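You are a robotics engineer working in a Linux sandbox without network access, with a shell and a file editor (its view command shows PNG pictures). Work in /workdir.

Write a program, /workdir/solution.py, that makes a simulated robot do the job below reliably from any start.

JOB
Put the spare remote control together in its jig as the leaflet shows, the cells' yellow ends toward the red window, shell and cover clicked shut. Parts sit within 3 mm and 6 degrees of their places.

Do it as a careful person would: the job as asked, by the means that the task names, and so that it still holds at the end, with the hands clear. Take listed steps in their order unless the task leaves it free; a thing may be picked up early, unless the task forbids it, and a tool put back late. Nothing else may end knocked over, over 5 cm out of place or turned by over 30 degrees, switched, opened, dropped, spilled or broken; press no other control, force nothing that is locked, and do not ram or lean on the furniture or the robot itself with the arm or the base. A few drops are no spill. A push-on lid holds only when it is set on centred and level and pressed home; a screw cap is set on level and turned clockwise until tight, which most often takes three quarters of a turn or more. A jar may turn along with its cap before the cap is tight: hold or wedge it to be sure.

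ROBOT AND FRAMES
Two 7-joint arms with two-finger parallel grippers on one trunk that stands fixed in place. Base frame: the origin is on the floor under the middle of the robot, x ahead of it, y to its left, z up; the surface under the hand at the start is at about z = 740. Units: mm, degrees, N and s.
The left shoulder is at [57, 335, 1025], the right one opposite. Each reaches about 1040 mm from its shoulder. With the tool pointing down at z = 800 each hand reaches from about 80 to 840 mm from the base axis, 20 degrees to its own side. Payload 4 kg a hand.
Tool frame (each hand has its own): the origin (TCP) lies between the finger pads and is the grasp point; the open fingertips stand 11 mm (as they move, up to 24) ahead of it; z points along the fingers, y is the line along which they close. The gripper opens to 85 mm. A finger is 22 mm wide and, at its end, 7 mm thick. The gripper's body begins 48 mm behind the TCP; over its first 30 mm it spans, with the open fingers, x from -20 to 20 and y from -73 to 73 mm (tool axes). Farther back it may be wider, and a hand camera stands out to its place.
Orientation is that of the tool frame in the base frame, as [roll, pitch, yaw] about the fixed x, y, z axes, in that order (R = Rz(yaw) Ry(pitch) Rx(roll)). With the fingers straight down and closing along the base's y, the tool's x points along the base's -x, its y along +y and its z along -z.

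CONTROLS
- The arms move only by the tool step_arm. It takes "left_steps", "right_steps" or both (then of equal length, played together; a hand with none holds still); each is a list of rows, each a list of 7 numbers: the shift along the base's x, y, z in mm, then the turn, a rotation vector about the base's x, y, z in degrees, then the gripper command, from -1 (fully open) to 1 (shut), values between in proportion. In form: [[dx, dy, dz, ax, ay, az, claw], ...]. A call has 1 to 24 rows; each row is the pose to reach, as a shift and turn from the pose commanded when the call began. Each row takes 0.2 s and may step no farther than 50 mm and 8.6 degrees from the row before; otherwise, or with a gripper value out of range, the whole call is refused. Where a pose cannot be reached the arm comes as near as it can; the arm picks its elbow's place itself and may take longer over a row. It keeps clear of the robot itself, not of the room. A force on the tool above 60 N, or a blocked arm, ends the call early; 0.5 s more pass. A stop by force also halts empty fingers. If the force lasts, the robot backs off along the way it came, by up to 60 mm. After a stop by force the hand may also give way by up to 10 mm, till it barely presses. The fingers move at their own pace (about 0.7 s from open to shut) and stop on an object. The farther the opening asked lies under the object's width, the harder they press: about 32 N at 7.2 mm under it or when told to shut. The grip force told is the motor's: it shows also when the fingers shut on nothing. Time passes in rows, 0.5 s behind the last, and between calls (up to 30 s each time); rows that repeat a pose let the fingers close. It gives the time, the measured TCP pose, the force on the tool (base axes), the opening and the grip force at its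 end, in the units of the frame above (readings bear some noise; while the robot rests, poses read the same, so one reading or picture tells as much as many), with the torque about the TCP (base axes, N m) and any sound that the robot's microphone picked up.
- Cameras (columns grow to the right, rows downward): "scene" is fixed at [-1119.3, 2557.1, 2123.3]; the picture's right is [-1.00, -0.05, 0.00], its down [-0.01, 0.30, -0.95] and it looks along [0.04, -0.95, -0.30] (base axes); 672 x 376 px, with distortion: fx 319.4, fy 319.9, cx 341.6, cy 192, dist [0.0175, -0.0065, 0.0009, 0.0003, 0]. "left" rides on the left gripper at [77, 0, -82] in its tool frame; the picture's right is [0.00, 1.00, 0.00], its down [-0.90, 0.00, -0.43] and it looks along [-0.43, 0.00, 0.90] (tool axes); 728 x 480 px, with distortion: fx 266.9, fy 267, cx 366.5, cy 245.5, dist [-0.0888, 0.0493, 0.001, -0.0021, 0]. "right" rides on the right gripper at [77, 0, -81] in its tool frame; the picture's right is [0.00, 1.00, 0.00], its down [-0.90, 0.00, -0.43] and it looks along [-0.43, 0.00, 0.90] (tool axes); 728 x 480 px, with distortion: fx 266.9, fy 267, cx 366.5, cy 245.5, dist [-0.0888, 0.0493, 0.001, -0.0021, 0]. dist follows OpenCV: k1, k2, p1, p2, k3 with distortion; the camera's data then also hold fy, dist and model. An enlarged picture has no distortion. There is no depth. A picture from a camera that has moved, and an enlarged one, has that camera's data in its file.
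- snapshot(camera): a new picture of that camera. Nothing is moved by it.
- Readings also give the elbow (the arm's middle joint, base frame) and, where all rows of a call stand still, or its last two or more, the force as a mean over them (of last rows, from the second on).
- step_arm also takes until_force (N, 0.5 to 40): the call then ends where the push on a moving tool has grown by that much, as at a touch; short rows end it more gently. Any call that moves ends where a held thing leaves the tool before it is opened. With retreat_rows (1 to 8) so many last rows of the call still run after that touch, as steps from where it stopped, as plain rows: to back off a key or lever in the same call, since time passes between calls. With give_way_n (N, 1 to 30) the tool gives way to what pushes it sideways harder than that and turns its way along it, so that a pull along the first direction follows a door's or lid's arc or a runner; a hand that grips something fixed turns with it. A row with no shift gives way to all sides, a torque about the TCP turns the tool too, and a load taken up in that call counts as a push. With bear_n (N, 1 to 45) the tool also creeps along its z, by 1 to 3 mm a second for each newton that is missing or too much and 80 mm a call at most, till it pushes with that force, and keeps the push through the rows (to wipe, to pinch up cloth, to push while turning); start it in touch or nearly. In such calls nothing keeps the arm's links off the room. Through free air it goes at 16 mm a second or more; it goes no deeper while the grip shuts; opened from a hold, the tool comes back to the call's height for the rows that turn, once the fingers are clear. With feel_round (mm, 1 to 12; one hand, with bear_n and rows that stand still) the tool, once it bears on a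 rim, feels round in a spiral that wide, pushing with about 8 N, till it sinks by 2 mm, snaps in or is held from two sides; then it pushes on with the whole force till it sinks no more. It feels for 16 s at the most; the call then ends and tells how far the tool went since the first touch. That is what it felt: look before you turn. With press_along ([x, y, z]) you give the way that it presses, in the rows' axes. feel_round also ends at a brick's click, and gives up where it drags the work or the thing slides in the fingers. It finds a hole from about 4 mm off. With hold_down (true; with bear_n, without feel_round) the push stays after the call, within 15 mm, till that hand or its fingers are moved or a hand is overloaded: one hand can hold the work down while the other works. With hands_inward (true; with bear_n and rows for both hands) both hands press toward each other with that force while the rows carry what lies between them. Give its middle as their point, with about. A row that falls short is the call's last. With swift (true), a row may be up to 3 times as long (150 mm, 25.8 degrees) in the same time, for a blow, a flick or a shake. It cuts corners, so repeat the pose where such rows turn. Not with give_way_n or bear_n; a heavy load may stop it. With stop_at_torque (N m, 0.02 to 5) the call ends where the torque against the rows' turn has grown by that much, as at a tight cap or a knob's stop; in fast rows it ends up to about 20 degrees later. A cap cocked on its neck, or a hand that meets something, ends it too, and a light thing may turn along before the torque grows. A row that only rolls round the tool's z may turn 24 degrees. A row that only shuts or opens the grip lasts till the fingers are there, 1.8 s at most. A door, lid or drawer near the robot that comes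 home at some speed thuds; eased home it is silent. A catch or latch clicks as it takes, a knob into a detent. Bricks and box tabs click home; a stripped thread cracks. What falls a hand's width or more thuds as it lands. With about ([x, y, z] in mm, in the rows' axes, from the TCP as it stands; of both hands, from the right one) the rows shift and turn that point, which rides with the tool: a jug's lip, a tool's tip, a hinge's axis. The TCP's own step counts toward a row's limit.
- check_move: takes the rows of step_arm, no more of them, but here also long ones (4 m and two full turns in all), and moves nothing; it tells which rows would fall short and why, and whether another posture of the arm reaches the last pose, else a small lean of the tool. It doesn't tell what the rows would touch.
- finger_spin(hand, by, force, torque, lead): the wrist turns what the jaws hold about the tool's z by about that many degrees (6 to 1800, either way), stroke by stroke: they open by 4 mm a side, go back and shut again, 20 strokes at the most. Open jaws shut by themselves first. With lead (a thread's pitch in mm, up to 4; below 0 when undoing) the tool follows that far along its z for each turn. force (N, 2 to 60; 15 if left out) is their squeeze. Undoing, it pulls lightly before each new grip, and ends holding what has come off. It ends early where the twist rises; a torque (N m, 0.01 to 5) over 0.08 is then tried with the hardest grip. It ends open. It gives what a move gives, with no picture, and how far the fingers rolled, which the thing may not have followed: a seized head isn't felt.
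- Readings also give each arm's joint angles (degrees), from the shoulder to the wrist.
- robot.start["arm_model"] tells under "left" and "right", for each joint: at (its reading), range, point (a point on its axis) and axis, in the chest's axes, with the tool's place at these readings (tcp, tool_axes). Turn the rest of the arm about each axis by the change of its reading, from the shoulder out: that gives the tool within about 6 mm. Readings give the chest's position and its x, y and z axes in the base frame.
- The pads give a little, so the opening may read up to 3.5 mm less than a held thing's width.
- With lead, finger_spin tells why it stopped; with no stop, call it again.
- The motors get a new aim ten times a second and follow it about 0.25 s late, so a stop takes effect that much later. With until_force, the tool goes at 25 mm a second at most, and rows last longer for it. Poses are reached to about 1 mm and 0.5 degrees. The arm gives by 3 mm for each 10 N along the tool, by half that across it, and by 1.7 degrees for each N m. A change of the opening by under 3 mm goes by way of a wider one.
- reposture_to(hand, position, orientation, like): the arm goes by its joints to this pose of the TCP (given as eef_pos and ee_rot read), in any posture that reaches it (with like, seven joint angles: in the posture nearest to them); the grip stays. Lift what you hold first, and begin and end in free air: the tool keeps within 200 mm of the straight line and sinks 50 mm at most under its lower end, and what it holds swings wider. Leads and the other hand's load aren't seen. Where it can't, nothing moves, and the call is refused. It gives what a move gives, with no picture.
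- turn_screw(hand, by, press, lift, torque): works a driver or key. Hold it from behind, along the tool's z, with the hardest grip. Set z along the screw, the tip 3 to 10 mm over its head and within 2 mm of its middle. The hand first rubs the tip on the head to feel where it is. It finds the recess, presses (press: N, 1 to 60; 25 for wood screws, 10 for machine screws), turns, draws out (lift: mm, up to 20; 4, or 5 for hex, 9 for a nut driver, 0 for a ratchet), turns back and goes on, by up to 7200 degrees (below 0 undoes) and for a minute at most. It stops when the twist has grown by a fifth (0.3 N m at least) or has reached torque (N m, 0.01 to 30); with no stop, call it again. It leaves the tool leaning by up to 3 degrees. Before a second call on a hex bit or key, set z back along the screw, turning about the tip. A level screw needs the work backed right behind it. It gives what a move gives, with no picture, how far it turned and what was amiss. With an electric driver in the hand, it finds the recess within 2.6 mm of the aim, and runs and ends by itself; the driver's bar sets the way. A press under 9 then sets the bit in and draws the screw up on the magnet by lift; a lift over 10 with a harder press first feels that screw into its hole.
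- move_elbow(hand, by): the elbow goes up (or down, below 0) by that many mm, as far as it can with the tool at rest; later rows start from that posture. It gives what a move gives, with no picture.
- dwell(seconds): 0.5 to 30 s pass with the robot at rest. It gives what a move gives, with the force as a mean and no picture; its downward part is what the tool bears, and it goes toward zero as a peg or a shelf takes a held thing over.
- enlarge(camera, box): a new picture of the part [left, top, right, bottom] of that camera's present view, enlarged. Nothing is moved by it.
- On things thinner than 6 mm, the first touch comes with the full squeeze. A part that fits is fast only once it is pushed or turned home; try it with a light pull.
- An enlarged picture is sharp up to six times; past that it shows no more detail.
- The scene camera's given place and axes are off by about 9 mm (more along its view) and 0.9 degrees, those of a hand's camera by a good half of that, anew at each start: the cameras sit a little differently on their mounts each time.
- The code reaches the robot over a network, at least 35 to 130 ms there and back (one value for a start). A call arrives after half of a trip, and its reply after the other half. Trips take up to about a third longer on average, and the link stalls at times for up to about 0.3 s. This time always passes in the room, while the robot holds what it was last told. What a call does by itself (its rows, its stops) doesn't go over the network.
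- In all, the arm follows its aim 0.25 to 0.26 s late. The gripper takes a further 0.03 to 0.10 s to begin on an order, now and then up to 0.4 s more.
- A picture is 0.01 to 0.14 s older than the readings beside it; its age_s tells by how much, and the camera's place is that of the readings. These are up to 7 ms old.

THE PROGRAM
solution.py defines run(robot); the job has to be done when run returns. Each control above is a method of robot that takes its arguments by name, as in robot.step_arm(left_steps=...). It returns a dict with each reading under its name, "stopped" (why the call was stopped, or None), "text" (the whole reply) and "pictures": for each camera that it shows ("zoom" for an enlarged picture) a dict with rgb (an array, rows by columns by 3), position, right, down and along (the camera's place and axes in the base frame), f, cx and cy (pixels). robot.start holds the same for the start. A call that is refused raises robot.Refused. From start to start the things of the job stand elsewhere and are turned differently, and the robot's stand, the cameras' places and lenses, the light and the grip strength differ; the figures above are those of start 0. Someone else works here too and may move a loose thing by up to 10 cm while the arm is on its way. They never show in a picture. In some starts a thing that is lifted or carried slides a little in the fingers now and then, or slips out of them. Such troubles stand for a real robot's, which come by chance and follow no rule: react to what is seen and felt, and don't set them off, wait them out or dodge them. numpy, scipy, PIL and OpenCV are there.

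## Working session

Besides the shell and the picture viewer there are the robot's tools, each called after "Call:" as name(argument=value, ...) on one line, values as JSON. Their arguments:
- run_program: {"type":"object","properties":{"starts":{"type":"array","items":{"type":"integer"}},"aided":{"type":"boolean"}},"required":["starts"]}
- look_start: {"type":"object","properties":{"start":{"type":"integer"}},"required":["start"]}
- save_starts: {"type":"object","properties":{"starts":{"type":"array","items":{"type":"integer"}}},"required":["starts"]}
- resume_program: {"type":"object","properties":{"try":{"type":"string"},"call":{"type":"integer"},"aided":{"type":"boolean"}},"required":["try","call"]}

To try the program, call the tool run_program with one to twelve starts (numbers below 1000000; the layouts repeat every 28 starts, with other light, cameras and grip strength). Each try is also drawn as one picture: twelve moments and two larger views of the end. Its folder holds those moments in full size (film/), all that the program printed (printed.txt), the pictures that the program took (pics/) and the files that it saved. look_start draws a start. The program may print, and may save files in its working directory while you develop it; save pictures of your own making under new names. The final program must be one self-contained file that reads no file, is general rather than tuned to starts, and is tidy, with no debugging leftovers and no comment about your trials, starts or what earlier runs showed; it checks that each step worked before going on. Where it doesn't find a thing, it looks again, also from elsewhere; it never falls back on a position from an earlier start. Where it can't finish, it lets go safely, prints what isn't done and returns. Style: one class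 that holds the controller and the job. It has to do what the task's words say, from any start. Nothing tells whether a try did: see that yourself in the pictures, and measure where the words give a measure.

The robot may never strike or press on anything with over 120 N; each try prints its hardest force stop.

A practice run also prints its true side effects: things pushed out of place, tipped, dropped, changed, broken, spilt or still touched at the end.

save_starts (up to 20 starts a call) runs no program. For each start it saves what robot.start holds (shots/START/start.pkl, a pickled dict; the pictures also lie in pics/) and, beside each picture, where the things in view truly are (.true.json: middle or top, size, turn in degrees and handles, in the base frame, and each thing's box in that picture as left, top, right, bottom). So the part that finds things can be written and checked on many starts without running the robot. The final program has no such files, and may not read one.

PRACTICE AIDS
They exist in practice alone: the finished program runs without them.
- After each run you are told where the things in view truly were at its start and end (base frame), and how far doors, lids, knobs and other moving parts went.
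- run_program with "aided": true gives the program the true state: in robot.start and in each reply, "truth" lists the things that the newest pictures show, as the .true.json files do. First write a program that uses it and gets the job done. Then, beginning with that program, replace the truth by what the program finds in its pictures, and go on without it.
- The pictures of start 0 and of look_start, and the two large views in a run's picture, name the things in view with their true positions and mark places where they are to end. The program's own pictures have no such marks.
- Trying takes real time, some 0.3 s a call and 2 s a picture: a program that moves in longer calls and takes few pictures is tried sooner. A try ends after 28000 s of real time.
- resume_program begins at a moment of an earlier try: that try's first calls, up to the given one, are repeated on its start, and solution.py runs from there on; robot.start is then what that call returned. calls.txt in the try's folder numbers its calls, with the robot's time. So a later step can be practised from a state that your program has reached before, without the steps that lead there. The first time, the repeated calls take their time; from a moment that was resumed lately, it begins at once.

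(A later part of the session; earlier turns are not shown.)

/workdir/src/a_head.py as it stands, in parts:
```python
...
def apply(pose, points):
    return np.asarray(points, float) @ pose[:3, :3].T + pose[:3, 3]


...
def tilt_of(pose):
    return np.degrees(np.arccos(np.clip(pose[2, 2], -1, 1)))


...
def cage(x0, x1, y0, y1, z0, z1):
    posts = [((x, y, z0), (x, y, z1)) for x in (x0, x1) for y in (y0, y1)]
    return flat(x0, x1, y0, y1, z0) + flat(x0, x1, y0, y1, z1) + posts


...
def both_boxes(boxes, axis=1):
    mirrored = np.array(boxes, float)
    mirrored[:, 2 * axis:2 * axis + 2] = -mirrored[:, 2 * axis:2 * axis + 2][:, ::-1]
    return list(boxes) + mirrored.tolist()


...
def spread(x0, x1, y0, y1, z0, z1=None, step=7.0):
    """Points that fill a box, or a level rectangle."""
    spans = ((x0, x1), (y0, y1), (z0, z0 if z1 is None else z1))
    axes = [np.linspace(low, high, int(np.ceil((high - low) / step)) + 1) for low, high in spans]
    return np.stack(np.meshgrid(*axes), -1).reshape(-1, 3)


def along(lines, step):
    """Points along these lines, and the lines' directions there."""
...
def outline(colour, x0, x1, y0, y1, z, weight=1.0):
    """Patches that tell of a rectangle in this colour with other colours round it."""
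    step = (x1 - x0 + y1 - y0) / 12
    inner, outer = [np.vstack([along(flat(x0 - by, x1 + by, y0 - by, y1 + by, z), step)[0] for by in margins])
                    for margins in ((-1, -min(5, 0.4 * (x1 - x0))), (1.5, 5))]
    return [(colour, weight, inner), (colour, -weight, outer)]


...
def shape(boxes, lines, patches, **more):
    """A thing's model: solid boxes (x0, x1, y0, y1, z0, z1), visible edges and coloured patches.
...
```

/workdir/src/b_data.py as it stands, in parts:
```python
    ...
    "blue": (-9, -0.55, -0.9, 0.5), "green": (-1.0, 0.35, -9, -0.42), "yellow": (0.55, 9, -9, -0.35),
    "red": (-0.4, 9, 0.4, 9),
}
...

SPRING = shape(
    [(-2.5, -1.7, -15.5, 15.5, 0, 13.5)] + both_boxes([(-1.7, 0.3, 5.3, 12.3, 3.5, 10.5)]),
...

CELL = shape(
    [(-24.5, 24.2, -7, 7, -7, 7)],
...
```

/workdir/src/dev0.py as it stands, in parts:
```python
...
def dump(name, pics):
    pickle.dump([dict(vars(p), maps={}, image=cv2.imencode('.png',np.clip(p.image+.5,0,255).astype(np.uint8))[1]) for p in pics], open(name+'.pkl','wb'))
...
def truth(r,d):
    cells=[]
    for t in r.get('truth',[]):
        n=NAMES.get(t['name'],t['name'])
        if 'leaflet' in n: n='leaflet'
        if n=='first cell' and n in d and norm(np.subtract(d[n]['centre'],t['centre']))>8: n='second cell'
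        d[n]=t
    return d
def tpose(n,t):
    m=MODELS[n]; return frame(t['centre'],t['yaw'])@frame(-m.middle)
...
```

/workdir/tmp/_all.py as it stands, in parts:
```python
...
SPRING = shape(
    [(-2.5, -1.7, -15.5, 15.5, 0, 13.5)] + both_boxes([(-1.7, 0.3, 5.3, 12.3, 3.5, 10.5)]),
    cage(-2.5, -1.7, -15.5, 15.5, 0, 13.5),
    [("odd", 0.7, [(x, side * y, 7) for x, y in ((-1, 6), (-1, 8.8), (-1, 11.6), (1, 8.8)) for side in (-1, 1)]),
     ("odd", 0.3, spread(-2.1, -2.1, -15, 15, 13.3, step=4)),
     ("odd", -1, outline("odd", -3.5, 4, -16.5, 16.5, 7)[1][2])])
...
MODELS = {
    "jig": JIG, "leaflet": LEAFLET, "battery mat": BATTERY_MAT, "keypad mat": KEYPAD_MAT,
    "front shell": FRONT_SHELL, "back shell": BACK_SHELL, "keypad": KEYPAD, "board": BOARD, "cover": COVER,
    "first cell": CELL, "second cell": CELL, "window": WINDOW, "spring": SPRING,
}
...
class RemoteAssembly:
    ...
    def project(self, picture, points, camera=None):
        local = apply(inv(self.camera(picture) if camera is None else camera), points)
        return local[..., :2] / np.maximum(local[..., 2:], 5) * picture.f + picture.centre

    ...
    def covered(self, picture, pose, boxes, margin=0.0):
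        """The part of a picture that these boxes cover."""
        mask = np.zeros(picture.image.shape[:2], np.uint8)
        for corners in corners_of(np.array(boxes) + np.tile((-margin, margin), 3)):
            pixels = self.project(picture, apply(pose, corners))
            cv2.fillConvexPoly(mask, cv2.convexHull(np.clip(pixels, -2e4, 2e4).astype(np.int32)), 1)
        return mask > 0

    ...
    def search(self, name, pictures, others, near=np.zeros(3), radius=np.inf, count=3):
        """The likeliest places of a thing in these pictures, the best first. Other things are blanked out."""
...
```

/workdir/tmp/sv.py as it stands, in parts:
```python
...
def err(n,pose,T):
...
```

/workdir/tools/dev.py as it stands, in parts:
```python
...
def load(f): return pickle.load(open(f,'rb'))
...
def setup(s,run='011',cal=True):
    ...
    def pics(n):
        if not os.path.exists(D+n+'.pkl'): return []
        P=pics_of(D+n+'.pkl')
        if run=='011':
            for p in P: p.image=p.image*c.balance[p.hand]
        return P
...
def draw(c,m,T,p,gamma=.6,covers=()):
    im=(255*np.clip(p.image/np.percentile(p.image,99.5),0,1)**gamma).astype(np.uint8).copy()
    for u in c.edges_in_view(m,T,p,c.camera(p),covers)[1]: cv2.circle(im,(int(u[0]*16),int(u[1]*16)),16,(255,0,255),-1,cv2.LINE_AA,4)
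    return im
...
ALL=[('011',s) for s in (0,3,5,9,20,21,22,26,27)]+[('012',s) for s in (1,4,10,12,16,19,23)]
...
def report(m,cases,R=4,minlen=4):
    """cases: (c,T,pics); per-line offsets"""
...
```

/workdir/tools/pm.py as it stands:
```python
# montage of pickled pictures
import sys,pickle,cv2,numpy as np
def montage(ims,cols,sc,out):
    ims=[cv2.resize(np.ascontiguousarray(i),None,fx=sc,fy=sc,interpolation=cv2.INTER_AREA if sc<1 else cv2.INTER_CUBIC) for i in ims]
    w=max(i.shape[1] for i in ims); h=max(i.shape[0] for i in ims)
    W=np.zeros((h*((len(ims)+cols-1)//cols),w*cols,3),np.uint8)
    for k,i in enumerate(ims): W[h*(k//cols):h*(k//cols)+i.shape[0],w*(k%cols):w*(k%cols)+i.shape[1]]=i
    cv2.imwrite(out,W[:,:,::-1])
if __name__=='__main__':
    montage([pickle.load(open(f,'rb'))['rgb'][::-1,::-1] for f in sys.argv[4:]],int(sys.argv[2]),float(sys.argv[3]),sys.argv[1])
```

```bash
cd /workdir && cat src/e_look.py src/dev0.py src/dev1.py tools/dev.py tmp/sv.py
```

```text
    # ------------------------------------------------------------------ looking about

    def note_bench(self, picture):
        """Notes how far to the right this picture shows the bench."""
        tool = picture.tool[:3, 3]
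        for y in np.arange(tool[1] - 500, tool[1], 5):
            pixels = self.project(picture, spread(tool[0] - 100, tool[0] + 150, y, y, self.table))
            x, row = np.clip(pixels, 0, np.array(picture.image.shape[1::-1]) - 1).astype(int).T
            if np.mean(self.colour(picture, "wood")[row, x] * self.colour(picture, "open")[row, x]) > 0.3:
                self.bench_end = min(self.bench_end, y)
                return

    def sweep(self, hand, x, ys, yaw):
        """Pictures of the bench from above."""
        pictures = []
        for y in ys:
            place = (x, max(y, self.bench_end + 150), self.table + 250)
            self.travel(hand, self.within_reach(hand, frame(place, yaw) @ DOWN))
            pictures.append(self.shoot(hand, box=(0.13, 0.03, 0.87, 0.77)))
            self.note_bench(pictures[-1])
        return pictures

    def obstacles(self, hand, *but):
        """Poses and boxes of what this hand has to keep clear of."""
        x, y, z = self.rest_pose(HANDS[hand == "left"])[:3, 3]
        room = np.array([(-2e3, 2e3, -2e3, 2e3, 0, self.table), (-2e3, 2e3, -2e3, self.bench_end, 0, 3e3),
                         (x - 300, x + 95, y - 95, y + 95, z - 25, 3e3)])
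        return [(np.eye(4), room)] + [(pose, MODELS[name].boxes) for name, pose in self.loose.items()
                                      if name not in but]

    @staticmethod
    def clearance(points, obstacles):
        """The least distance of these points from the obstacles, below zero if they enter one."""
        least = np.inf
        for pose, boxes in obstacles:
            local = apply(inv(pose), points)
            if (np.maximum(boxes[:, 0::2].min(0) - local.max(0), local.min(0) - boxes[:, 1::2].max(0)) < least).all():
                beyond = np.maximum(boxes[:, 0::2] - local[:, None], local[:, None] - boxes[:, 1::2]).max(2)
                least = min(least, beyond.min())
        return least

    def hand_points(self, gap):
        """Points on the fingers, the gripper, its camera and the wrist."""
        boxes = [*self.finger_boxes(gap)[[2, 5]], (-45, 45, -45, 45, -300, -75), (45, 95, -25, 25, -120, -70)]
        return np.vstack([spread(*box, step=22) for box in boxes]
                         + [spread(*box, step=6) for box in self.finger_boxes(gap)[[0, 1, 3, 4]]])

    def views(self, hand, point, distance, sway=0.0):
        """Tool poses from which the camera can look at a point, leaning outward no more than is needed."""
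        out, obstacles = heading(point - self.arm[hand].shoulder), self.obstacles(hand)
        body, poses = self.hand_points(self.gap(hand)), []
        for lean in (0, 10, 20, 30, 40):
            for turn in range(0, 360, 20):
                pose = frame(yaw=out, pitch=-lean, roll=sway) @ frame(yaw=turn) @ DOWN
                pose[:3, 3] = point - apply(pose @ self.mount[hand], (0, 0, distance))
                if self.reaches(hand, pose) and self.clearance(apply(pose, body), obstacles) > 12:
                    poses.append(pose)
            if len(poses) >= 12:
                break
        return poses

    def spread_views(self, hand, point, distance, count, given=(), sway=0.0):
        """So many views that differ most in direction from each other and from the given ones."""
        poses, chosen = self.views(hand, point, distance, sway), list(given)
        for _ in range(min(count, len(poses))):
            def merit(pose):
                rays = [(other @ self.mount[hand])[:3, 2] for other in (pose, *chosen)]
                apart = min([norm(rays[0] - ray) for ray in rays[1:]], default=0)
                return min(apart, 0.6) - 0.5 * max(0, rays[0][2] + 0.85) - abs(
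                    self.posture(hand, pose)[0][6] - self.now[hand + "_joint angles"][6]) / 2000
            chosen.append(max(poses, key=merit))
        side = 1 if self.now[hand + "_joint angles"][6] < 0 else -1
        return sorted(chosen[len(given):], key=lambda pose: side * self.posture(hand, pose)[0][6])

    def surround(self, model, pose, margin):
        return apply(pose, model.corners + margin * np.sign(model.corners - model.middle))

    def solve_mount(self, hand, pictures, rough):
        """Works out where a hand's camera really sits from its pictures of the jig, and where the jig is."""
        sights = []
        for picture in pictures:
            blank = np.zeros(picture.image.shape[:2], bool)
            pose = rough
            for rise in (10, 8, 4):
                pose = self.polish(JIG, pose, [picture], [blank], rise)[1]
            pose = self.fit(JIG, pose, [picture], (5, 5, 5, 1, 1, 3), reaches=(14, 10, 7, 5)).pose
            found = self.fit(JIG, pose, [picture], (3, 3, 3, 1, 1, 1))
            if found.quality > 0.6:
                sights.append((picture, self.project(picture, apply(found.pose, JIG.corners))))
        if len(sights) < 4:
            raise Setback("the jig is not clearly seen")

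        def misses(change):
            corners, shift = apply(rough @ twist(change[:6]), JIG.corners), twist(change[6:])
            return np.concatenate([(self.project(picture, corners, self.camera(picture) @ shift) - pixels).ravel()
                                   for picture, pixels in sights] + [change[6:] / MOUNT_DOUBT, change[2:5] * 30])

        change = least_squares(misses, np.zeros(12), loss="cauchy", f_scale=3).x
        self.mount[hand] = self.mount[hand] @ twist(change[6:])
        found = self.fit(JIG, rough @ twist(change[:6]), pictures, (2, 2, 0.01, 0.01, 0.01, 1), MOUNT_DOUBT,
                         reaches=(5, 4, 3, 2, 2, 2))
        self.mount[hand] = self.mount[hand] @ found.mount
        return found



import pickle, time
def dump(name, pics):
    pickle.dump([dict(vars(p), maps={}, image=cv2.imencode('.png',np.clip(p.image+.5,0,255).astype(np.uint8))[1]) for p in pics], open(name+'.pkl','wb'))
NAMES={'remote jig':'jig','rubber keypad':'keypad','green circuit board':'board','red window':'window','spring contact':'spring','battery cell':'first cell','battery cover':'cover'}
def truth(r,d):
    cells=[]
    for t in r.get('truth',[]):
        n=NAMES.get(t['name'],t['name'])
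        if 'leaflet' in n: n='leaflet'
        if n=='first cell' and n in d and norm(np.subtract(d[n]['centre'],t['centre']))>8: n='second cell'
        d[n]=t
    return d
def tpose(n,t):
    m=MODELS[n]; return frame(t['centre'],t['yaw'])@frame(-m.middle)
class Tap:
    def __init__(s,r): s.r=r; s.start=r.start; s.T=truth(r.start,{}); s.Refused=r.Refused; s.f=open('log.txt','w'); s.n=0; s.c=None
    def note(s,*a): print(*a,file=s.f,flush=True)
    def __getattr__(s,n):
        def f(**k):
            o=getattr(s.r,n)(**k); truth(o,s.T); s.n+=1
            h=k.get('hand') or ('left' if 'left_steps' in k else 'right')
            if h+'_elbow' in o:
                r=lambda v,d=0:' '.join(f'{x:.{d}f}' for x in v)
                s.note(s.n,'t%.0f'%o['time_s'],n[:4],h[0],len(k.get(h+'_steps',[])),'P',r(o[h+'_eef_pos'],1),'R',r(o[h+'_ee_rot'],1),'g %.1f'%o[h+'_finger_gap'],'F',r(o[h+'_force']),'J',r(o[h+'_joint angles']),'E',r(o[h+'_elbow']),{a:b for a,b in k.items() if 'steps' not in a and a not in('hand','position','orientation','like')} or '',(o['stopped'] or '')[:70],*[l for l in o['text'].split('\n') if any(w in l.lower() for w in('sound','click','thud','felt','heard','snap','slid'))])
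            else: s.note(s.n,n)
            return o
        return f
def run(robot):
    np.set_printoptions(precision=1,suppress=True,linewidth=200)
    t0=time.time(); robot=Tap(robot)
    c=RemoteAssembly(robot); pics=[]
    pickle.dump(c.mount,open('mount.pkl','wb'))
    p=c.shoot('right'); c.note_bench(p); dump('first',[p]); e0=c.bench_end
    for h in ('right','left'): c.repose(h,c.rest_pose(h))
    pics+=c.sweep('left',650,(560,350,140),-90)
    pics+=c.sweep('right',650,(-460,-280,-100,60),-90)
    dump('survey',pics)
    T=dict(robot.T); pickle.dump(T,open('truth.pkl','wb'))
    c.loose={n:tpose(n,t) for n,t in T.items() if n in MODELS}
    pass
    for h in ('right','left'):
        J=c.loose['jig']; pics=[]; c.use(h)
        vs=[]
        for d,n,sw in ((180,3,0),(200,1,25),(200,1,-25),(290,1,0)):
            new=c.spread_views(h,apply(J,(0,0,15)),d,n,vs,sw); vs+=new
            for v in new:
                c.travel(h,v); pics.append(c.shoot(h,c.surround(JIG,J,18)))
        f=c.solve_mount(h,pics,J); c.jig[h]=f.pose
        spot=frame((J[0,3]-130,J[1,3]+(150 if h=='left' else -150),790),-90)@DOWN
        c.set_gap(h,4,0); body=c.hand_points(4)
        for dx in (0,-40,-80,-120,-160):
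            sp=frame((dx,0,0))@spot
            if c.clearance(apply(raised(sp,-22),body),c.obstacles()[1:])>8 and c.reaches(h,sp): break
        c.travel(h,sp); c.glide(h,raised(sp,-20)); c.glide(h,raised(sp,-30),stride=2,until_force=4)
        tp=apply(c.tool(h),(0,0,c.tip(c.gap(h))))
        print(h[0],len(pics),'q%.2f'%f.quality,'jig',untwist(inv(J)@f.pose).round(2).tolist(),'touch z %.2f'%tp[2],'in jig %.2f'%apply(inv(f.pose),tp)[2],c.now[h+'_force'])
        c.glide(h,sp); c.set_gap(h,85,0)
        dump('jig_'+h,pics)
        for n,P in c.loose.items():
            if n in('jig','leaflet') or 'mat' in n: continue
            if min(HANDS,key=lambda k:norm(P[:3,3]-c.arm[k].shoulder))!=h: continue
            m=MODELS[n]; pics=[]
            for v in c.spread_views(h,apply(P,m.middle),240 if 'mat' in n else 160,3):
                c.travel(h,v); pics.append(c.shoot(h,c.surround(m,P,16)))
            dump(n,pics)
    pickle.dump((c.mount,c.jig),open('cal.pkl','wb'))
    pickle.dump(robot.T,open('truth_end.pkl','wb'))
    print(c.now['time_s'],time.time()-t0)
"""offline helpers that use the final-style sources"""
import sys,glob,pickle,json,os
sys.path.insert(0,'/workdir/tools')
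from pm import montage
for f in sorted(glob.glob('/workdir/src/[a-h]_*.py')): pass
_src=''.join(open(f).read() for f in sorted(glob.glob('/workdir/src/[a-h]_*.py')))
open('/workdir/tmp/_all.py','w').write(_src)
exec(compile(_src,'/workdir/tmp/_all.py','exec'))
np.set_printoptions(precision=2,suppress=True,linewidth=200)
def load(f): return pickle.load(open(f,'rb'))
def pics_of(f): return [SimpleNamespace(**dict(d,maps={},image=(d['image'] if d['image'].ndim==3 else cv2.imdecode(d['image'],1)).astype(np.float32))) for d in load(f)]
def truths(s):
    th={}
    for c in ('scene','left','right'):
        for t in json.load(open(f'/workdir/shots/{s%28}/pics/000_{c}.true.json'))['things']:
            th[(t['name'],tuple(t['centre']))]=t
    return [t for k,t in sorted(th.items())]
def offline(s):
    return RemoteAssembly(SimpleNamespace(start=load(f'/workdir/shots/{s%28}/start.pkl')))
def ortho(p,C,x0,x1,y0,y1,z,s=1):
    X,Y=np.meshgrid(np.arange(x1,x0,-1/s),np.arange(y1,y0,-1/s),indexing='ij')
    L=apply(inv(C),np.stack([X,Y,X*0+z],-1))
    uv=(L[...,:2]/np.maximum(L[...,2:],1)*p.f+p.centre).astype(np.float32)
    return cv2.remap(p.image,uv,None,cv2.INTER_LINEAR)

exec(open('/workdir/src/dev0.py').read())
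def show(T): return f"{T[:3,3]} ypr {Rotation.from_matrix(T[:3,:3]).as_euler('ZYX',degrees=True)}"
def setup(s,run='011',cal=True):
    D=f'/workdir/runs/{run}_start{s}/'; c=offline(s); c.mount=load(D+'mount.pkl'); c.D=D
    for h in HANDS: c.balance[h]=c.white_balance(cv2.imread(D+f'pics/000_{h}.png')[...,::-1])
    if cal: c.mount,c.jig=load(D+'cal.pkl')
    def pics(n):
        if not os.path.exists(D+n+'.pkl'): return []
        P=pics_of(D+n+'.pkl')
        if run=='011':
            for p in P: p.image=p.image*c.balance[p.hand]
        return P
    c.pics=pics
    return c
def draw(c,m,T,p,gamma=.6,covers=()):
    im=(255*np.clip(p.image/np.percentile(p.image,99.5),0,1)**gamma).astype(np.uint8).copy()
    for u in c.edges_in_view(m,T,p,c.camera(p),covers)[1]: cv2.circle(im,(int(u[0]*16),int(u[1]*16)),16,(255,0,255),-1,cv2.LINE_AA,4)
    return im
S11=(0,3,4,5,9,12,16,20,21,22,26,27)
ALL=[('011',s) for s in (0,3,5,9,20,21,22,26,27)]+[('012',s) for s in (1,4,10,12,16,19,23)]
def rect(c,p,T,xr,yr,z,s,gamma=0.6,grid=10,axes=(0,1,2),flatten=False):
    xs=np.arange(xr[0],xr[1],1/s); ys=np.arange(yr[1],yr[0],-1/s)
    X,Y=np.meshgrid(xs,ys); P=np.zeros(X.shape+(3,)); P[...,axes[0]]=X; P[...,axes[1]]=Y; P[...,axes[2]]=z
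    im=cv2.remap(p.image.astype(np.float32),c.project(p,apply(T,P)).astype(np.float32),None,cv2.INTER_CUBIC)
    if flatten: im=im/(cv2.GaussianBlur(im.mean(2),(0,0),8*s)[...,None]+5)
    im=(255*np.clip(im/np.percentile(im,99),0,1)**gamma).astype(np.uint8)
    for x in range(int(np.ceil(xr[0])),int(xr[1])+1):
        u=min(int(round((x-xr[0])*s)),im.shape[1]-1)
        if x%grid==0: cv2.putText(im,str(x),(u-8,22),0,0.35,(255,255,0)); im[::6,u]=(255,255,0)
        if s>=6: im[:8 if x%5==0 else 4,u]=(255,0,0)
    for y in range(int(np.ceil(yr[0])),int(yr[1])+1):
        v=min(int(round((yr[1]-y)*s)),im.shape[0]-1)
        if y%grid==0: cv2.putText(im,str(y),(10,v+4),0,0.35,(255,255,0)); im[v,::6]=(255,255,0)
        if s>=6: im[v,:8 if y%5==0 else 4]=(255,0,0)
    return im
def report(m,cases,R=4,minlen=4):
    """cases: (c,T,pics); per-line offsets"""
    rows={}
    ids=np.concatenate([[i]*max(1,int(norm(np.subtract(b,a))/2.5)) for i,(a,b) in enumerate(m.lines)])
    for c,T,pics in cases:
        for p in pics:
            C=c.camera(p); X,uv,t=c.edges_in_view(m,T,p,C,())
            if len(X)==0: continue
            F=c.facing(m,T,C[:3,3]); idx=norm(apply(inv(F),X)[:,None]-m.points,axis=2).argmin(1)
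            n,q,w=c.find_edges(p,uv,t,R); off=((q-uv)*n).sum(1)
            J=np.stack([((c.project(p,apply(T,X+F[:3,:3]@e*.01))-uv)*n).sum(1)/.01 for e in np.eye(3)],1)
            for a,b,o,d in zip(ids[idx],J,off,w): rows.setdefault(a,[]).append(np.r_[b,o,d])
    for a in sorted(rows):
        l=np.array(m.lines[a],float)
        if norm(l[1]-l[0])<minlen: continue
        A=np.array(rows[a]); J,o,w0=A[:,:3],A[:,3],A[:,4]; d=np.zeros(3)
        for k in range(8):
            w=w0/(1+((o-J@d)/(1 if k>1 else 3))**2); d=np.linalg.solve((J.T*w)@J+np.eye(3)*3,(J.T*w)@o)
        print('  ',' '.join(f'{u:g}' if u==v else f'{u:g}..{v:g}' for u,v in l.T.round(1)),'->',d.round(1),'n',len(o),'w %.1f'%w.mean())
exec(open('tools/dev.py').read())
import time
from multiprocessing import Pool
cv2.setNumThreads(1)
def err(n,pose,T):
    best=None
    for k in ([n] if 'cell' not in n else ['first cell','second cell']):
        if k not in T: return None
        t=T[k]; m=MODELS[n]
        d=apply(pose,m.middle)-t['centre']; dy=(heading(pose[:3,0])-t['yaw']+180)%360-180
        if n in('window','cover'): dy=(dy+90)%180-90
        if n=='leaflet': d=d*[1,1,0]
        e=np.r_[d,dy,tilt_of(pose)-t['tilt']]
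        if best is None or norm(e[:3])<norm(best[:3]): best=e
    return best
def one(a):
    run,s=a; t0=time.time()
    c=setup(s,run); P=c.pics('survey'); T=load(c.D+'truth.pkl')
    for p in P: c.note_bench(p)
    found={'jig':c.jig['left']}; o=f'{s:2d}'; bad=''
    for n in list(MODELS)[1:]:
        r=c.search(n,P,found,*( (found['jig'][:3,3],300) if n=='leaflet' else ()))
        if not r: bad+=f'\n    {n} none'; continue
        found[n]=r[0].pose; e=err(n,r[0].pose,T)
        o+=f' {n[0]+n[-1]} {r[0].colours:.1f}/{r[0].quality:.1f}'
        if e is not None and (norm(e[:3])>(5 if n!='leaflet' else 12) or abs(e[3])>5): bad+=f'\n    {n} {e} '+' '.join(f'{x.colours:.2f}/{x.quality:.2f}:{norm(err(n,x.pose,T)[:2]):.0f}' for x in r)
    pickle.dump(found,open(c.D+'found.pkl','wb'))
    return o+' %.0fs'%(time.time()-t0)+bad
if __name__=='__main__':
    with Pool(2) as p:
        for o in p.imap(one,ALL): print(o,flush=True)
```

```bash
cd /workdir && python3 - <<'E'
import json,pickle
T=pickle.load(open('runs/011_start0/truth.pkl','rb'))
for k,v in T.items(): print(k,{a:b for a,b in v.items() if a not in('box',)})
E
ls runs/011_start0; cat tools/layouts.py | head -40; cat tools/pm.py
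```

```text
front shell {'name': 'front shell', 'centre': [626.0, 368.0, 757.0], 'size': [180.0, 52.0, 8.0], 'yaw': -93.0, 'tilt': 0, 'foot_top_z': [753.0, 760.0]}
keypad {'name': 'rubber keypad', 'centre': [705.0, 348.0, 757.0], 'size': [115.0, 43.0, 8.0], 'yaw': -93.0, 'tilt': 0, 'foot_top_z': [753.0, 760.0]}
board {'name': 'green circuit board', 'centre': [866.0, 402.0, 750.0], 'size': [165.0, 45.0, 14.0], 'yaw': -49.0, 'tilt': 3, 'foot_top_z': [740.0, 761.0]}
window {'name': 'red window', 'centre': [656.0, -210.0, 755.0], 'size': [5.0, 30.0, 21.0], 'yaw': -89.0, 'tilt': 0, 'foot_top_z': [745.0, 766.0]}
spring {'name': 'spring contact', 'centre': [680.0, -146.0, 752.0], 'size': [5.0, 31.0, 14.0], 'yaw': -37.0, 'tilt': 0, 'foot_top_z': [745.0, 758.0]}
back shell {'name': 'back shell', 'centre': [689.0, -333.0, 750.0], 'size': [180.0, 52.0, 20.0], 'yaw': 5.0, 'tilt': 0, 'foot_top_z': [740.0, 759.0]}
first cell {'name': 'battery cell', 'centre': [522.0, -73.0, 747.0], 'size': [50.0, 14.0, 14.0], 'yaw': -42.0, 'tilt': 0, 'foot_top_z': [740.0, 754.0]}
second cell {'name': 'battery cell', 'centre': [579.0, 73.0, 747.0], 'size': [50.0, 14.0, 14.0], 'yaw': -27.0, 'tilt': 0, 'foot_top_z': [740.0, 754.0]}
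cover {'name': 'battery cover', 'centre': [613.0, -146.0, 749.0], 'size': [60.0, 52.0, 7.0], 'yaw': 120.0, 'tilt': 0, 'foot_top_z': [745.0, 752.0]}
keypad mat {'name': 'keypad mat', 'centre': [706.0, 364.0, 746.0], 'size': [240.0, 250.0, 13.0], 'yaw': -93.0, 'tilt': 0, 'foot_top_z': [740.0, 753.0]}
battery mat {'name': 'battery mat', 'centre': [730.0, -173.0, 753.0], 'size': [240.0, 250.0, 26.0], 'yaw': -89.0, 'tilt': 0, 'foot_top_z': [740.0, 766.0]}
jig {'name': 'remote jig', 'centre': [680.0, 100.0, 755.0], 'size': [236.0, 100.0, 30.0], 'yaw': -90.0, 'tilt': 0, 'foot_top_z': [740.0, 770.0]}
leaflet {'name': 'remote leaflet', 'centre': [975.0, 100.0, 873.0], 'size': [420.0, 193.0, 265.0], 'yaw': -90.0, 'tilt': 0, 'foot_top_z': [740.0, 1005.0]}
back shell.pkl
board.pkl
cal.pkl
calls.txt
cover.pkl
film
film.png
first cell.pkl
first.pkl
found.pkl
front shell.pkl
jig_left.pkl
jig_right.pkl
keypad.pkl
mount.pkl
pics
printed.txt
second cell.pkl
solution.py
spring.pkl
survey.pkl
truth.pkl
truth_end.pkl
window.pkl
import json,pickle,glob
for s in range(28):
    d=pickle.load(open(f'shots/{s}/start.pkl','rb'))
    th={}
    for c in ('scene','left','right'):
        for t in json.load(open(f'shots/{s}/pics/000_{c}.true.json'))['things']:
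            th[(t['name'],tuple(t['centre']))]=t
    print('---',s,d['left_eef_pos'],d['left_ee_rot'],d['right_eef_pos'],d['right_ee_rot'],d['chest position'])
    print('; '.join(f"{t['name'].replace('battery ','b').replace('green circuit ','')} {[int(x) for x in t['centre']]} y{t['yaw']:.0f} t{t['tilt']}" for k,t in sorted(th.items())))
# montage of pickled pictures
import sys,pickle,cv2,numpy as np
def montage(ims,cols,sc,out):
    ims=[cv2.resize(np.ascontiguousarray(i),None,fx=sc,fy=sc,interpolation=cv2.INTER_AREA if sc<1 else cv2.INTER_CUBIC) for i in ims]
    w=max(i.shape[1] for i in ims); h=max(i.shape[0] for i in ims)
    W=np.zeros((h*((len(ims)+cols-1)//cols),w*cols,3),np.uint8)
    for k,i in enumerate(ims): W[h*(k//cols):h*(k//cols)+i.shape[0],w*(k%cols):w*(k%cols)+i.shape[1]]=i
    cv2.imwrite(out,W[:,:,::-1])
if __name__=='__main__':
    montage([pickle.load(open(f,'rb'))['rgb'][::-1,::-1] for f in sys.argv[4:]],int(sys.argv[2]),float(sys.argv[3]),sys.argv[1])
```

View /workdir/start0/pics/000_right.png

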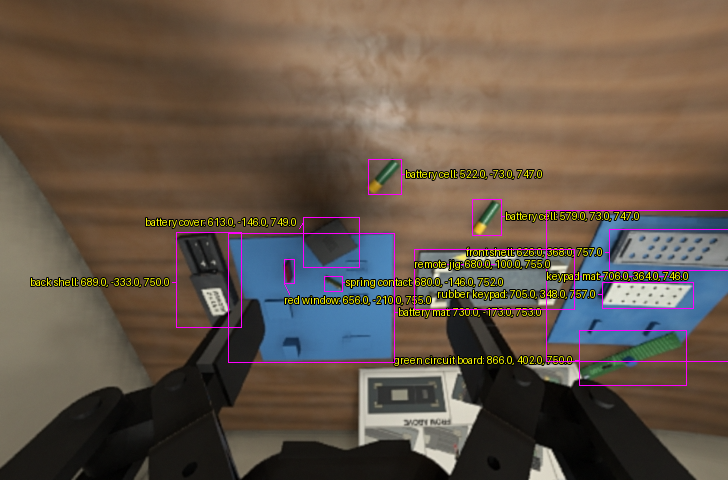

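```bash
cd /workdir && cat > tmp/cu.py <<'E'
exec(open('tools/dev.py').read())
import time
from multiprocessing import Pool
cv2.setNumThreads(1)
exec('def err'+open('tmp/sv.py').read().split('def err')[1].split('def one')[0])
def one(a):
    run,s=a; t0=time.time()
    c=setup(s,run); T=load(c.D+'truth.pkl'); T2=load(c.D+'truth_end.pkl'); found=load(c.D+'found.pkl'); out={}
    for n in list(MODELS)[4:]:
        P=c.pics(n)
        if not P or n not in T: continue
        others={k:tpose(k,t) for k,t in T2.items() if k in MODELS and k!=n and k!='leaflet'}
        t0=time.time()
        r=c.search(n,P,others,np.array(T[n]['centre']),25,1)
        moved=norm(np.subtract(T[n]['centre'],T2[n]['centre']))>5
        out[n]=(r[0] if r else None,err(n,r[0].pose,T) if r else None,moved,time.time()-t0)
    return out
if __name__=='__main__':
    with Pool(2) as p: R=p.map(one,ALL)
    pickle.dump(R,open('tmp/cu.pkl','wb'))
    for n in list(MODELS)[4:]:
        print(n)
        for (run,s),o in zip(ALL,R):
            if n in o:
                f,e,m,t=o[n]
                print('  ',s,'MOVED' if m else '',e.round(1) if f else None,'%.2f %.2f %.1fs'%(f.colours,f.quality,t) if f else '')
E
time python3 tmp/cu.py
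```

```text
front shell
   0  None 
   3  None 
   5  None 
   9  None 
   20  None 
   21  None 
   22  None 
   26  None 
   27  None 
   1  None 
   4  None 
   10  None 
   12  None 
   16  None 
   19  None 
   23  None 
back shell
   0  None 
   3  None 
   5  None 
   9  None 
   20  None 
   21  None 
   22  None 
   26  None 
   27  None 
   1  None 
   4  None 
   10  None 
   12  None 
   16  None 
   19 MOVED None 
   23  None 
keypad
   0  None 
   3  None 
   5  None 
   9  None 
   20  None 
   21  None 
   22  None 
   26  None 
   27  None 
   1  None 
   4  None 
   10  None 
   12  None 
   16  None 
   19  None 
   23  None 
board
   0  None 
   3  None 
   5  None 
   9  None 
   20  None 
   21  None 
   22  None 
   26  None 
   27  None 
   1 MOVED None 
   4  None 
   10  None 
   12  None 
   16  None 
   19  None 
   23  None 
cover
   0  None 
   3  None 
   5  None 
   9  None 
   20  None 
   21  None 
   22  None 
   26  None 
   27  None 
   1  None 
   4  None 
   10  None 
   12  None 
   16  None 
   19  None 
   23  None 
first cell
   0  None 
   3  None 
   5  None 
   9  None 
   20  None 
   21  None 
   22  None 
   26  None 
   27  None 
   1  None 
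   4  None 
   10  None 
   12  None 
   16  None 
   19  None 
   23  None 
second cell
   0  None 
   3  None 
   5  None 
   9  None 
   20  None 
   21  None 
   22  None 
   26 MOVED None 
   27  None 
   1  None 
   4  None 
   10  None 
   12  None 
   16 MOVED None 
   19  None 
   23  None 
window
   0  None 
   3  None 
   5  None 
   9  None 
   20  None 
   21  None 
   22  None 
   26  None 
   27  None 
   1  None 
   4  None 
   10  None 
   12  None 
   16  None 
   19  None 
   23  None 
spring
   0  None 
   3  None 
   5  None 
   9  None 
   20  None 
   21  None 
   22  None 
   26  None 
   27  None 
   1  None 
   4  None 
   10  None 
   12  None 
   16  None 
   19  None 
   23  None 
real	0m7.928s
user	0m10.924s
sys	0m0.799s
```

```bash
cd /workdir && sed -i "s/found=load(c.D+'found.pkl'); out={}/found=load(c.D+'found.pkl'); out={}; c.bench_end=-700/" tmp/cu.py && python3 - <<'E'
import re
s=open('/workdir/tmp/cu.py').read()
s=s[:s.index("    for n in list(MODELS)[4:]:\n        print(n)")]+'''    for n in list(MODELS)[4:]:
        E=np.array([np.r_[o[n][1],o[n][0].colours,o[n][0].quality,o[n][3]] for o in R if n in o and o[n][0] and not o[n][2]])
        print(n,len(E),'med',np.median(E,0),'mad',(1.48*np.median(abs(E-np.median(E,0)),0))[:5])
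        for (run,s),o in zip(ALL,R):
            if n in o:
                f,e,m,t=o[n]
                if m or not f or (abs(e-np.median(E,0)[:5])>(1.2,1.2,1.2,2,2.5)).any() or f.score<0.6: print('     ',s,'MOVED' if m else '',e.round(1) if f else None,'%.2f %.2f'%(f.colours,f.quality) if f else '')
'''
open('/workdir/tmp/cu.py','w').write(s)
E
time python3 tmp/cu.py
```

```text
front shell 16 med [ 0.37 -0.07  0.31 -0.17  0.41  1.17  0.89  0.9 ] mad [0.23 0.23 0.26 0.36 0.24]
      21  [ 4.  54.2  0.4  0.1  0.7] 0.86 0.59
      10  [   2.2   32.2   -0.4 -179.9    0.8] 0.88 0.42
back shell 15 med [ 0.04 -0.05  0.13  0.2   0.18  0.83  0.84  0.76] mad [0.29 0.54 0.46 0.23 0.32]
      19 MOVED [-57.1 -26.3   3.6  -1.7   5.5] 0.73 0.40
keypad 16 med [ 0.03  0.1   0.3  -0.11  0.1   1.27  0.96  0.74] mad [0.41 0.31 0.14 0.24 0.07]
board 15 med [-0.14  0.16  0.54 -0.08 -0.22  0.94  0.89  0.41] mad [0.29 0.33 0.17 0.47 0.44]
      1 MOVED [-0.2 -0.   0.5 -0.5 -0.6] 0.57 0.71
cover 16 med [ 0.21 -0.08  0.    0.01  0.45  0.93  0.77  0.64] mad [0.41 0.47 0.45 0.54 1.14]
      16  [ 0.9 -0.6  1.6 -0.  -0.4] 0.62 0.69
first cell 16 med [-0.1   0.15  0.42  0.19  0.3   0.88  0.71  0.33] mad [0.41 0.51 0.27 0.16 0.86]
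      3  [ 0.9 -1.2  1.2 -0.3  1.2] 0.31 0.31
      9  [  0.1  -0.    0.4   0.2 -10.7] 0.89 0.77
      22  [  0.5  -0.2   0.6   0.2 -10.8] 0.84 0.79
      26  [-0.2  0.5  0.3 -0.1 -2.4] 0.80 0.62
      4  [ -0.6   0.2   0.3  -0.3 -10.5] 0.89 0.70
      16  [-0.  -1.2  0.4  0.3  0.3] 0.88 0.66
      19  [ 0.6  0.3  1.2  0.2 -9.1] 0.81 0.67
second cell 14 med [-0.02 -0.28  0.42  0.22  0.32  0.89  0.78  0.3 ] mad [0.77 0.18 0.19 0.34 0.26]
      5  [-1.2 -0.3  0.6  0.4  0.5] 0.92 0.60
      22  [  1.1  -0.    0.2   0.3 -10.4] 0.87 0.73
      26 MOVED [ 0.3 -0.   1.  -0.1  0. ] 0.58 0.54
      12  [  0.3  -0.2   0.2   0.5 -84.7] 0.90 0.87
      16 MOVED [-0.2  0.9  1.   0.2  0.5] 0.57 0.56
      23  [ -0.5  -0.4   0.5   0.2 -10.7] 0.88 0.65
window 16 med [ 0.2  -0.13  0.74  0.04  1.08  0.99  0.67  0.23] mad [0.22 0.26 0.51 0.2  0.33]
spring 16 med [-0.55 -0.42 -0.09  0.3   0.46  0.81  0.66  0.49] mad [0.64 1.16 1.02 0.57 0.66]
      5  [-0.8  0.3 -2.9 -1.7  6.9] 0.60 0.52
      20  [-0.9 -0.7  0.1  0.5  3. ] 0.72 0.69
      21  [-1.3 -0.9 -0.1  0.4  3.4] 0.89 0.65
      22  [-0.5  0.7 -2.5  0.4  0.4] 0.80 0.64
      27  [  1.5  -3.    1.2 179.1   2.2] 0.77 0.53
      1  [ 0.5  1.1 -0.1  0.3  0.1] 0.93 0.80
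      4  [   2.7    0.4   -0.2 -179.5    0.5] 0.87 0.67
      12  [ 1.4 -0.4  0.2 -0.1  0.3] 1.00 0.74
      16  [  2.6  -1.9   0.7 180.    3.5] 0.77 0.64
      19  [-1.  -0.5 -6.4  0.6  1.2] 0.78 0.56
      23  [-1.5  0.9 -3.  -1.2 -6.4] 0.77 0.49
real	0m48.185s
user	1m10.423s
sys	0m0.513s
```

```bash
cd /workdir && cat > tmp/a.py <<'E'
exec(open('tools/dev.py').read())
R=load('tmp/cu.pkl'); ims=[]
for (run,s),o in zip(ALL,R):
    if s not in (5,27,4,16,19,23): continue
    c=setup(s,run); T=load(c.D+'truth.pkl'); P=c.pics('spring')
    for p in P:
        im=draw(c,SPRING,o['spring'][0].pose,p); u=c.project(p,np.array(T['spring']['centre'])).astype(int)
        im=np.pad(im,((100,100),(100,100),(0,0)))[u[1]:u[1]+200,u[0]-25:u[0]+225]; ims.append(im)
print(P[0].f,P[0].image.shape)
montage(ims,6,1,'tmp/a.png')
E
python3 tmp/a.py
```

```text
942.0 (479, 728, 3)
```

View /workdir/tmp/a.png

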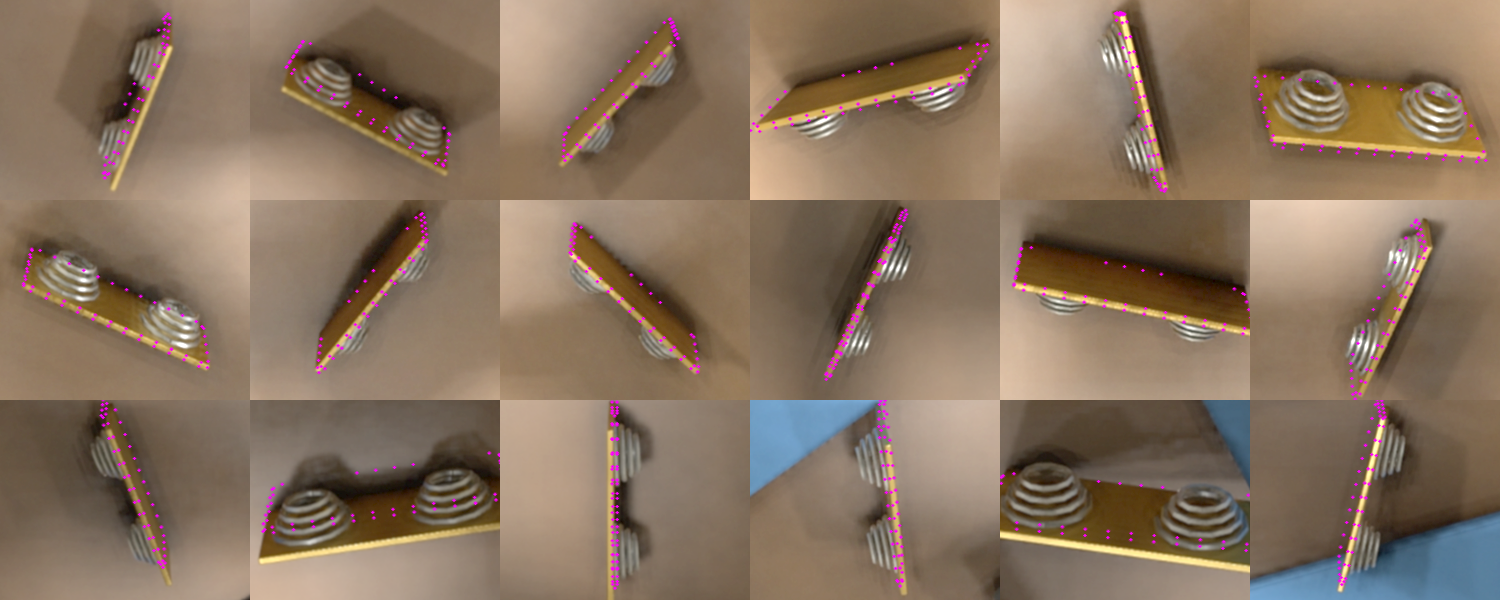

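```bash
cd /workdir && cat > tmp/a.py <<'E'
exec(open('tools/dev.py').read())
ims=[]
for (run,s) in ALL:
    c=setup(s,run); T=load(c.D+'truth.pkl'); P=c.pics('spring'); X=tpose('spring',T['spring'])
    o=f'{s:2d} '
    for p in P:
        L=np.log(p.image+2); w=L[...,0]-L[...,2]; k=L[...,0]+L[...,2]-2*L[...,1]; l=L.mean(2)
        u=c.project(p,np.array(T['spring']['centre'])).astype(int)
        m=c.covered(p,X,SPRING.boxes,1); ring_=c.covered(p,X,SPRING.boxes,12)&~c.covered(p,X,SPRING.boxes,4)&(w>0)
        top=m&(w>=np.percentile(w[m],85))
        o+=' | brass %.2f %.2f l%.1f wood %.2f(%.2f) %.2f l%.1f'%(np.median(w[top]),np.median(k[top]),np.median(l[top]),np.median(w[ring_]) if ring_.any() else 0,np.percentile(w[ring_],95)if ring_.any() else 0,np.median(k[ring_])if ring_.any() else 0,np.median(l[ring_])if ring_.any() else 0)
    im=np.dstack([np.clip(w*160,0,255),np.clip(128+k*300,0,255),np.clip(l*0,0,255)]).astype(np.uint8)
    ims.append(np.pad(im,((100,100),(100,100),(0,0)))[u[1]:u[1]+200,u[0]-25:u[0]+225])
    print(o)
montage(ims,6,0.8,'tmp/a.png')
E
python3 tmp/a.py 2>&1 | cut -c1-150
```

```text
 0  | brass 0.80 -0.43 l4.2 wood 0.00(0.00) 0.00 l0.0 | brass 1.06 -0.59 l3.4 wood 0.02(0.04) -0.02 l3.8 | brass 0.90 -0.47 l3.9 wood 0.00(0.00) 0.00 
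 3  | brass 1.15 -0.54 l3.5 wood 0.53(0.71) -0.02 l3.9 | brass 2.10 -0.80 l2.5 wood 0.51(0.86) -0.02 l3.9 | brass 1.22 -0.56 l3.6 wood 0.67(0.81) -0.0
 5  | brass 1.09 -0.32 l2.8 wood 0.53(0.70) -0.01 l3.8 | brass 1.90 -0.80 l2.7 wood 0.58(0.75) -0.03 l3.8 | brass 1.46 -0.63 l3.3 wood 0.66(0.77) -0.0
 9  | brass 1.92 -0.97 l2.9 wood 0.60(0.73) -0.06 l3.7 | brass 1.43 -0.66 l2.9 wood 0.58(0.68) -0.04 l3.9 | brass 1.78 -0.78 l2.5 wood 0.49(0.67) -0.0
20  | brass 1.63 -0.66 l2.9 wood 0.60(0.72) -0.04 l3.7 | brass 1.75 -0.61 l2.8 wood 0.52(0.64) -0.02 l3.9 | brass 2.00 -0.93 l2.8 wood 0.56(0.69) -0.0
21  | brass 1.92 -0.90 l2.9 wood 0.49(0.57) -0.01 l4.1 | brass 0.73 -0.30 l3.9 wood 0.45(0.58) -0.00 l4.5 | brass 0.98 -0.50 l4.1 wood 0.50(0.65) -0.0
22  | brass 1.20 -0.55 l3.6 wood 0.52(0.75) -0.03 l4.2 | brass 2.15 -0.99 l2.6 wood 0.49(0.73) -0.03 l4.0 | brass 1.12 -0.56 l4.0 wood 0.55(0.80) -0.0
26  | brass 1.62 -0.70 l3.0 wood 0.65(0.79) -0.04 l3.5 | brass 2.10 -0.84 l2.4 wood 0.46(0.75) 0.00 l3.8 | brass 1.43 -0.65 l2.9 wood 0.65(0.79) -0.04
27  | brass 1.74 -0.76 l2.9 wood 0.68(0.80) -0.07 l3.9 | brass 1.11 -0.55 l3.8 wood 0.65(0.89) -0.07 l3.5 | brass 1.93 -1.03 l3.1 wood 0.74(0.83) -0.0
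 1  | brass 1.08 -0.60 l3.9 wood 0.45(0.51) -0.01 l4.1 | brass 0.98 -0.48 l3.9 wood 0.46(0.59) -0.02 l4.4 | brass 0.87 -0.49 l4.0 wood 0.43(0.53) -0.0
 4  | brass 1.81 -0.86 l2.8 wood 0.57(0.67) -0.04 l3.8 | brass 2.01 -0.66 l2.4 wood 0.51(0.67) -0.03 l3.7 | brass 2.00 -0.84 l2.7 wood 0.67(0.78) -0.0
10  | brass 1.69 -0.74 l2.7 wood 0.45(0.55) 0.00 l4.2 | brass 1.16 -0.56 l3.9 wood 0.42(0.60) 0.01 l4.0 | brass 1.69 -0.77 l3.2 wood 0.56(0.65) -0.03 
12  | brass 0.94 -0.49 l4.1 wood 0.45(0.50) 0.00 l4.5 | brass 0.95 -0.64 l3.6 wood 0.47(0.57) -0.01 l4.5 | brass 0.72 -0.34 l3.8 wood 0.00(0.00) 0.00 
16  | brass 1.26 -0.64 l3.4 wood 0.57(0.66) -0.05 l3.8 | brass 2.14 -0.81 l2.3 wood 0.49(0.77) -0.02 l4.1 | brass 0.97 -0.37 l3.3 wood 0.54(0.66) -0.0
19  | brass 1.36 -0.63 l3.2 wood 0.48(0.69) -0.01 l3.9 | brass 2.11 -0.87 l2.6 wood 0.43(0.69) -0.01 l3.9 | brass 1.05 -0.53 l4.3 wood 0.49(0.72) -0.0
23  | brass 0.78 -0.18 l3.6 wood 0.58(0.69) -0.04 l3.8 | brass 2.11 -0.98 l2.6 wood 0.49(0.80) -0.02 l3.9 | brass 1.03 -0.53 l3.5 wood 0.65(0.84) -0.0
```

```bash
cd /workdir && python3 - <<'E'
s=open('src/b_data.py').read()
a=s.index('SPRING = shape('); b=s.index('CELL = shape(')
s=s[:a]+'''COILS = [(x, side * 8.8 + radius * np.cos(a), 7 + radius * np.sin(a))
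         for side in (-1, 1) for x, radius in ((-0.5, 3.2), (0.7, 2.7), (1.9, 2.2)) for a in (0, 0.8, 1.6, 2.4, 3.2)]
SPRING = shape(
    [(-2.5, -1.7, -15.5, 15.5, 0, 13.5)] + both_boxes([(-1.7, 0.3, 5.3, 12.3, 3.5, 10.5)]),
    cage(-2.5, -1.7, -15.5, 15.5, 0, 13.5),
    [("odd", 0.4, COILS), ("grey", 0.4, COILS), ("odd", -0.4, outline("odd", -3.5, 4, -16.5, 16.5, 7)[1][2]),
     ("brass", 0.6, np.vstack([spread(-2.1, -2.1, -15, 15, 12, 13.2, 3), spread(-2.1, -2.1, -3, 3, 0.6, 10, 3),
                               spread(-2.1, -2.1, -15, 15, 0.6, 0.6, 3)])),
     ("brass", -0.6, along(cage(-3.3, -0.9, -16.5, 16.5, -1, 14.5), 2)[0])])

'''+s[b:]
s=s.replace('''    "red": (-0.4, 9, 0.4, 9),''','''    "red": (-0.4, 9, 0.4, 9), "brass": (0.35, 9, -9, -0.2),''')
open('src/b_data.py','w').write(s)
s=open('tmp/cu.py').read()
s=s.replace("for n in list(MODELS)[4:]:","for n in NS:").replace("def one(a):","NS=sys.argv[1:] or list(MODELS)[4:]\ndef one(a):")
open('tmp/cu.py','w').write(s)
E
python3 tmp/cu.py spring
```

```text
spring 16 med [-0.62 -0.35  0.24  0.2   0.63  0.88  0.71  0.57] mad [1.   1.12 0.36 0.41 0.66]
      0  [-1.3  0.7  0.2  0.3  5.6] 0.86 0.63
      20  [-1.3 -0.5  0.4 -0.2  3.6] 0.79 0.60
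      1  [ 0.5  1.1 -0.   0.2  0.2] 0.93 0.81
      4  [ 0.8 -0.3 -0.2  0.5  0.1] 0.89 0.66
      12  [ 2.1 -0.4 -0.1  0.6  6.2] 1.02 0.69
      16  [ 1.3 -1.3  1.4 -0.3  1.2] 0.85 0.72
```

```bash
cd /workdir && cat > tmp/a.py <<'E'
exec(open('tools/dev.py').read())
R=load('tmp/cu.pkl'); ims=[]; cases=[]
for (run,s),o in zip(ALL,R):
    c=setup(s,run); T=load(c.D+'truth.pkl'); P=c.pics('spring'); X=o['spring'][0].pose
    cases.append((c,X,P)); print(s,apply(inv(X),T['spring']['centre']),T['spring']['tilt'],tilt_of(X).round(1),T['spring']['foot_top_z'],X[2,3].round(1))
    if s not in (0,20,12,16,5,27): continue
    for p in P:
        im=draw(c,SPRING,X,p); u=c.project(p,np.array(T['spring']['centre'])).astype(int)
        im=np.pad(im,((100,100),(100,100),(0,0)))[u[1]:u[1]+200,u[0]-25:u[0]+225]; ims.append(im)
montage(ims,6,1,'tmp/a.png')
report(SPRING,cases,3)
E
python3 tmp/a.py
```

```text
0 [0.41 0.19 6.73] 0 5.6 [745.0, 758.0] 745.3
3 [-0.39  0.34  6.51] 0 0.5 [740.0, 753.0] 740.5
5 [ 0.56 -0.01  6.46] 0 0.4 [740.0, 753.0] 740.5
9 [0.15 0.54 6.52] 0 0.4 [740.0, 753.0] 740.5
20 [ 0.21 -0.38  6.35] 0 3.6 [740.0, 753.0] 740.7
21 [0.43 0.02 5.92] 0 0.4 [745.0, 758.0] 746.1
22 [-0.39 -0.24  6.19] 0 1.7 [740.0, 753.0] 740.8
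26 [ 0.19 -0.01  5.91] 0 0.9 [740.0, 753.0] 741.1
27 [ 0.17 -0.35  6.66] 0 0.4 [740.0, 753.0] 740.3
1 [ 0.14 -0.15  6.79] 0 0.2 [745.0, 758.0] 745.2
4 [-0.45 -0.64  6.94] 0 0.1 [740.0, 753.0] 740.1
10 [-0.33  0.11  6.65] 0 0.8 [740.0, 753.0] 740.4
12 [ 0.89 -0.57  7.12] 0 6.2 [745.0, 758.0] 745.0
16 [ 0.63 -0.51  5.32] 0 1.2 [740.0, 753.0] 741.7
19 [0.37 0.65 6.2 ] 0 1.3 [740.0, 753.0] 740.8
23 [ 0.16 -0.03  6.4 ] 12 10.7 [740.0, 759.0] 742.7
   -1.7 -15.5..15.5 0 -> [ 0.  -0.   0.1] n 216 w 0.6
   -2.5 15.5..-15.5 0 -> [ 0.   0.  -0.1] n 314 w 0.6
   -1.7 -15.5..15.5 13.5 -> [0. 0. 0.] n 576 w 0.7
   -2.5 15.5..-15.5 13.5 -> [-0.  0. -0.] n 576 w 0.8
   -2.5 -15.5 0..13.5 -> [ 0. -0.  0.] n 197 w 0.6
   -2.5 15.5 0..13.5 -> [0. 0. 0.] n 200 w 0.5
   -1.7 -15.5 0..13.5 -> [-0. -0.  0.] n 195 w 0.6
   -1.7 15.5 0..13.5 -> [ 0.  0. -0.] n 186 w 0.6
```

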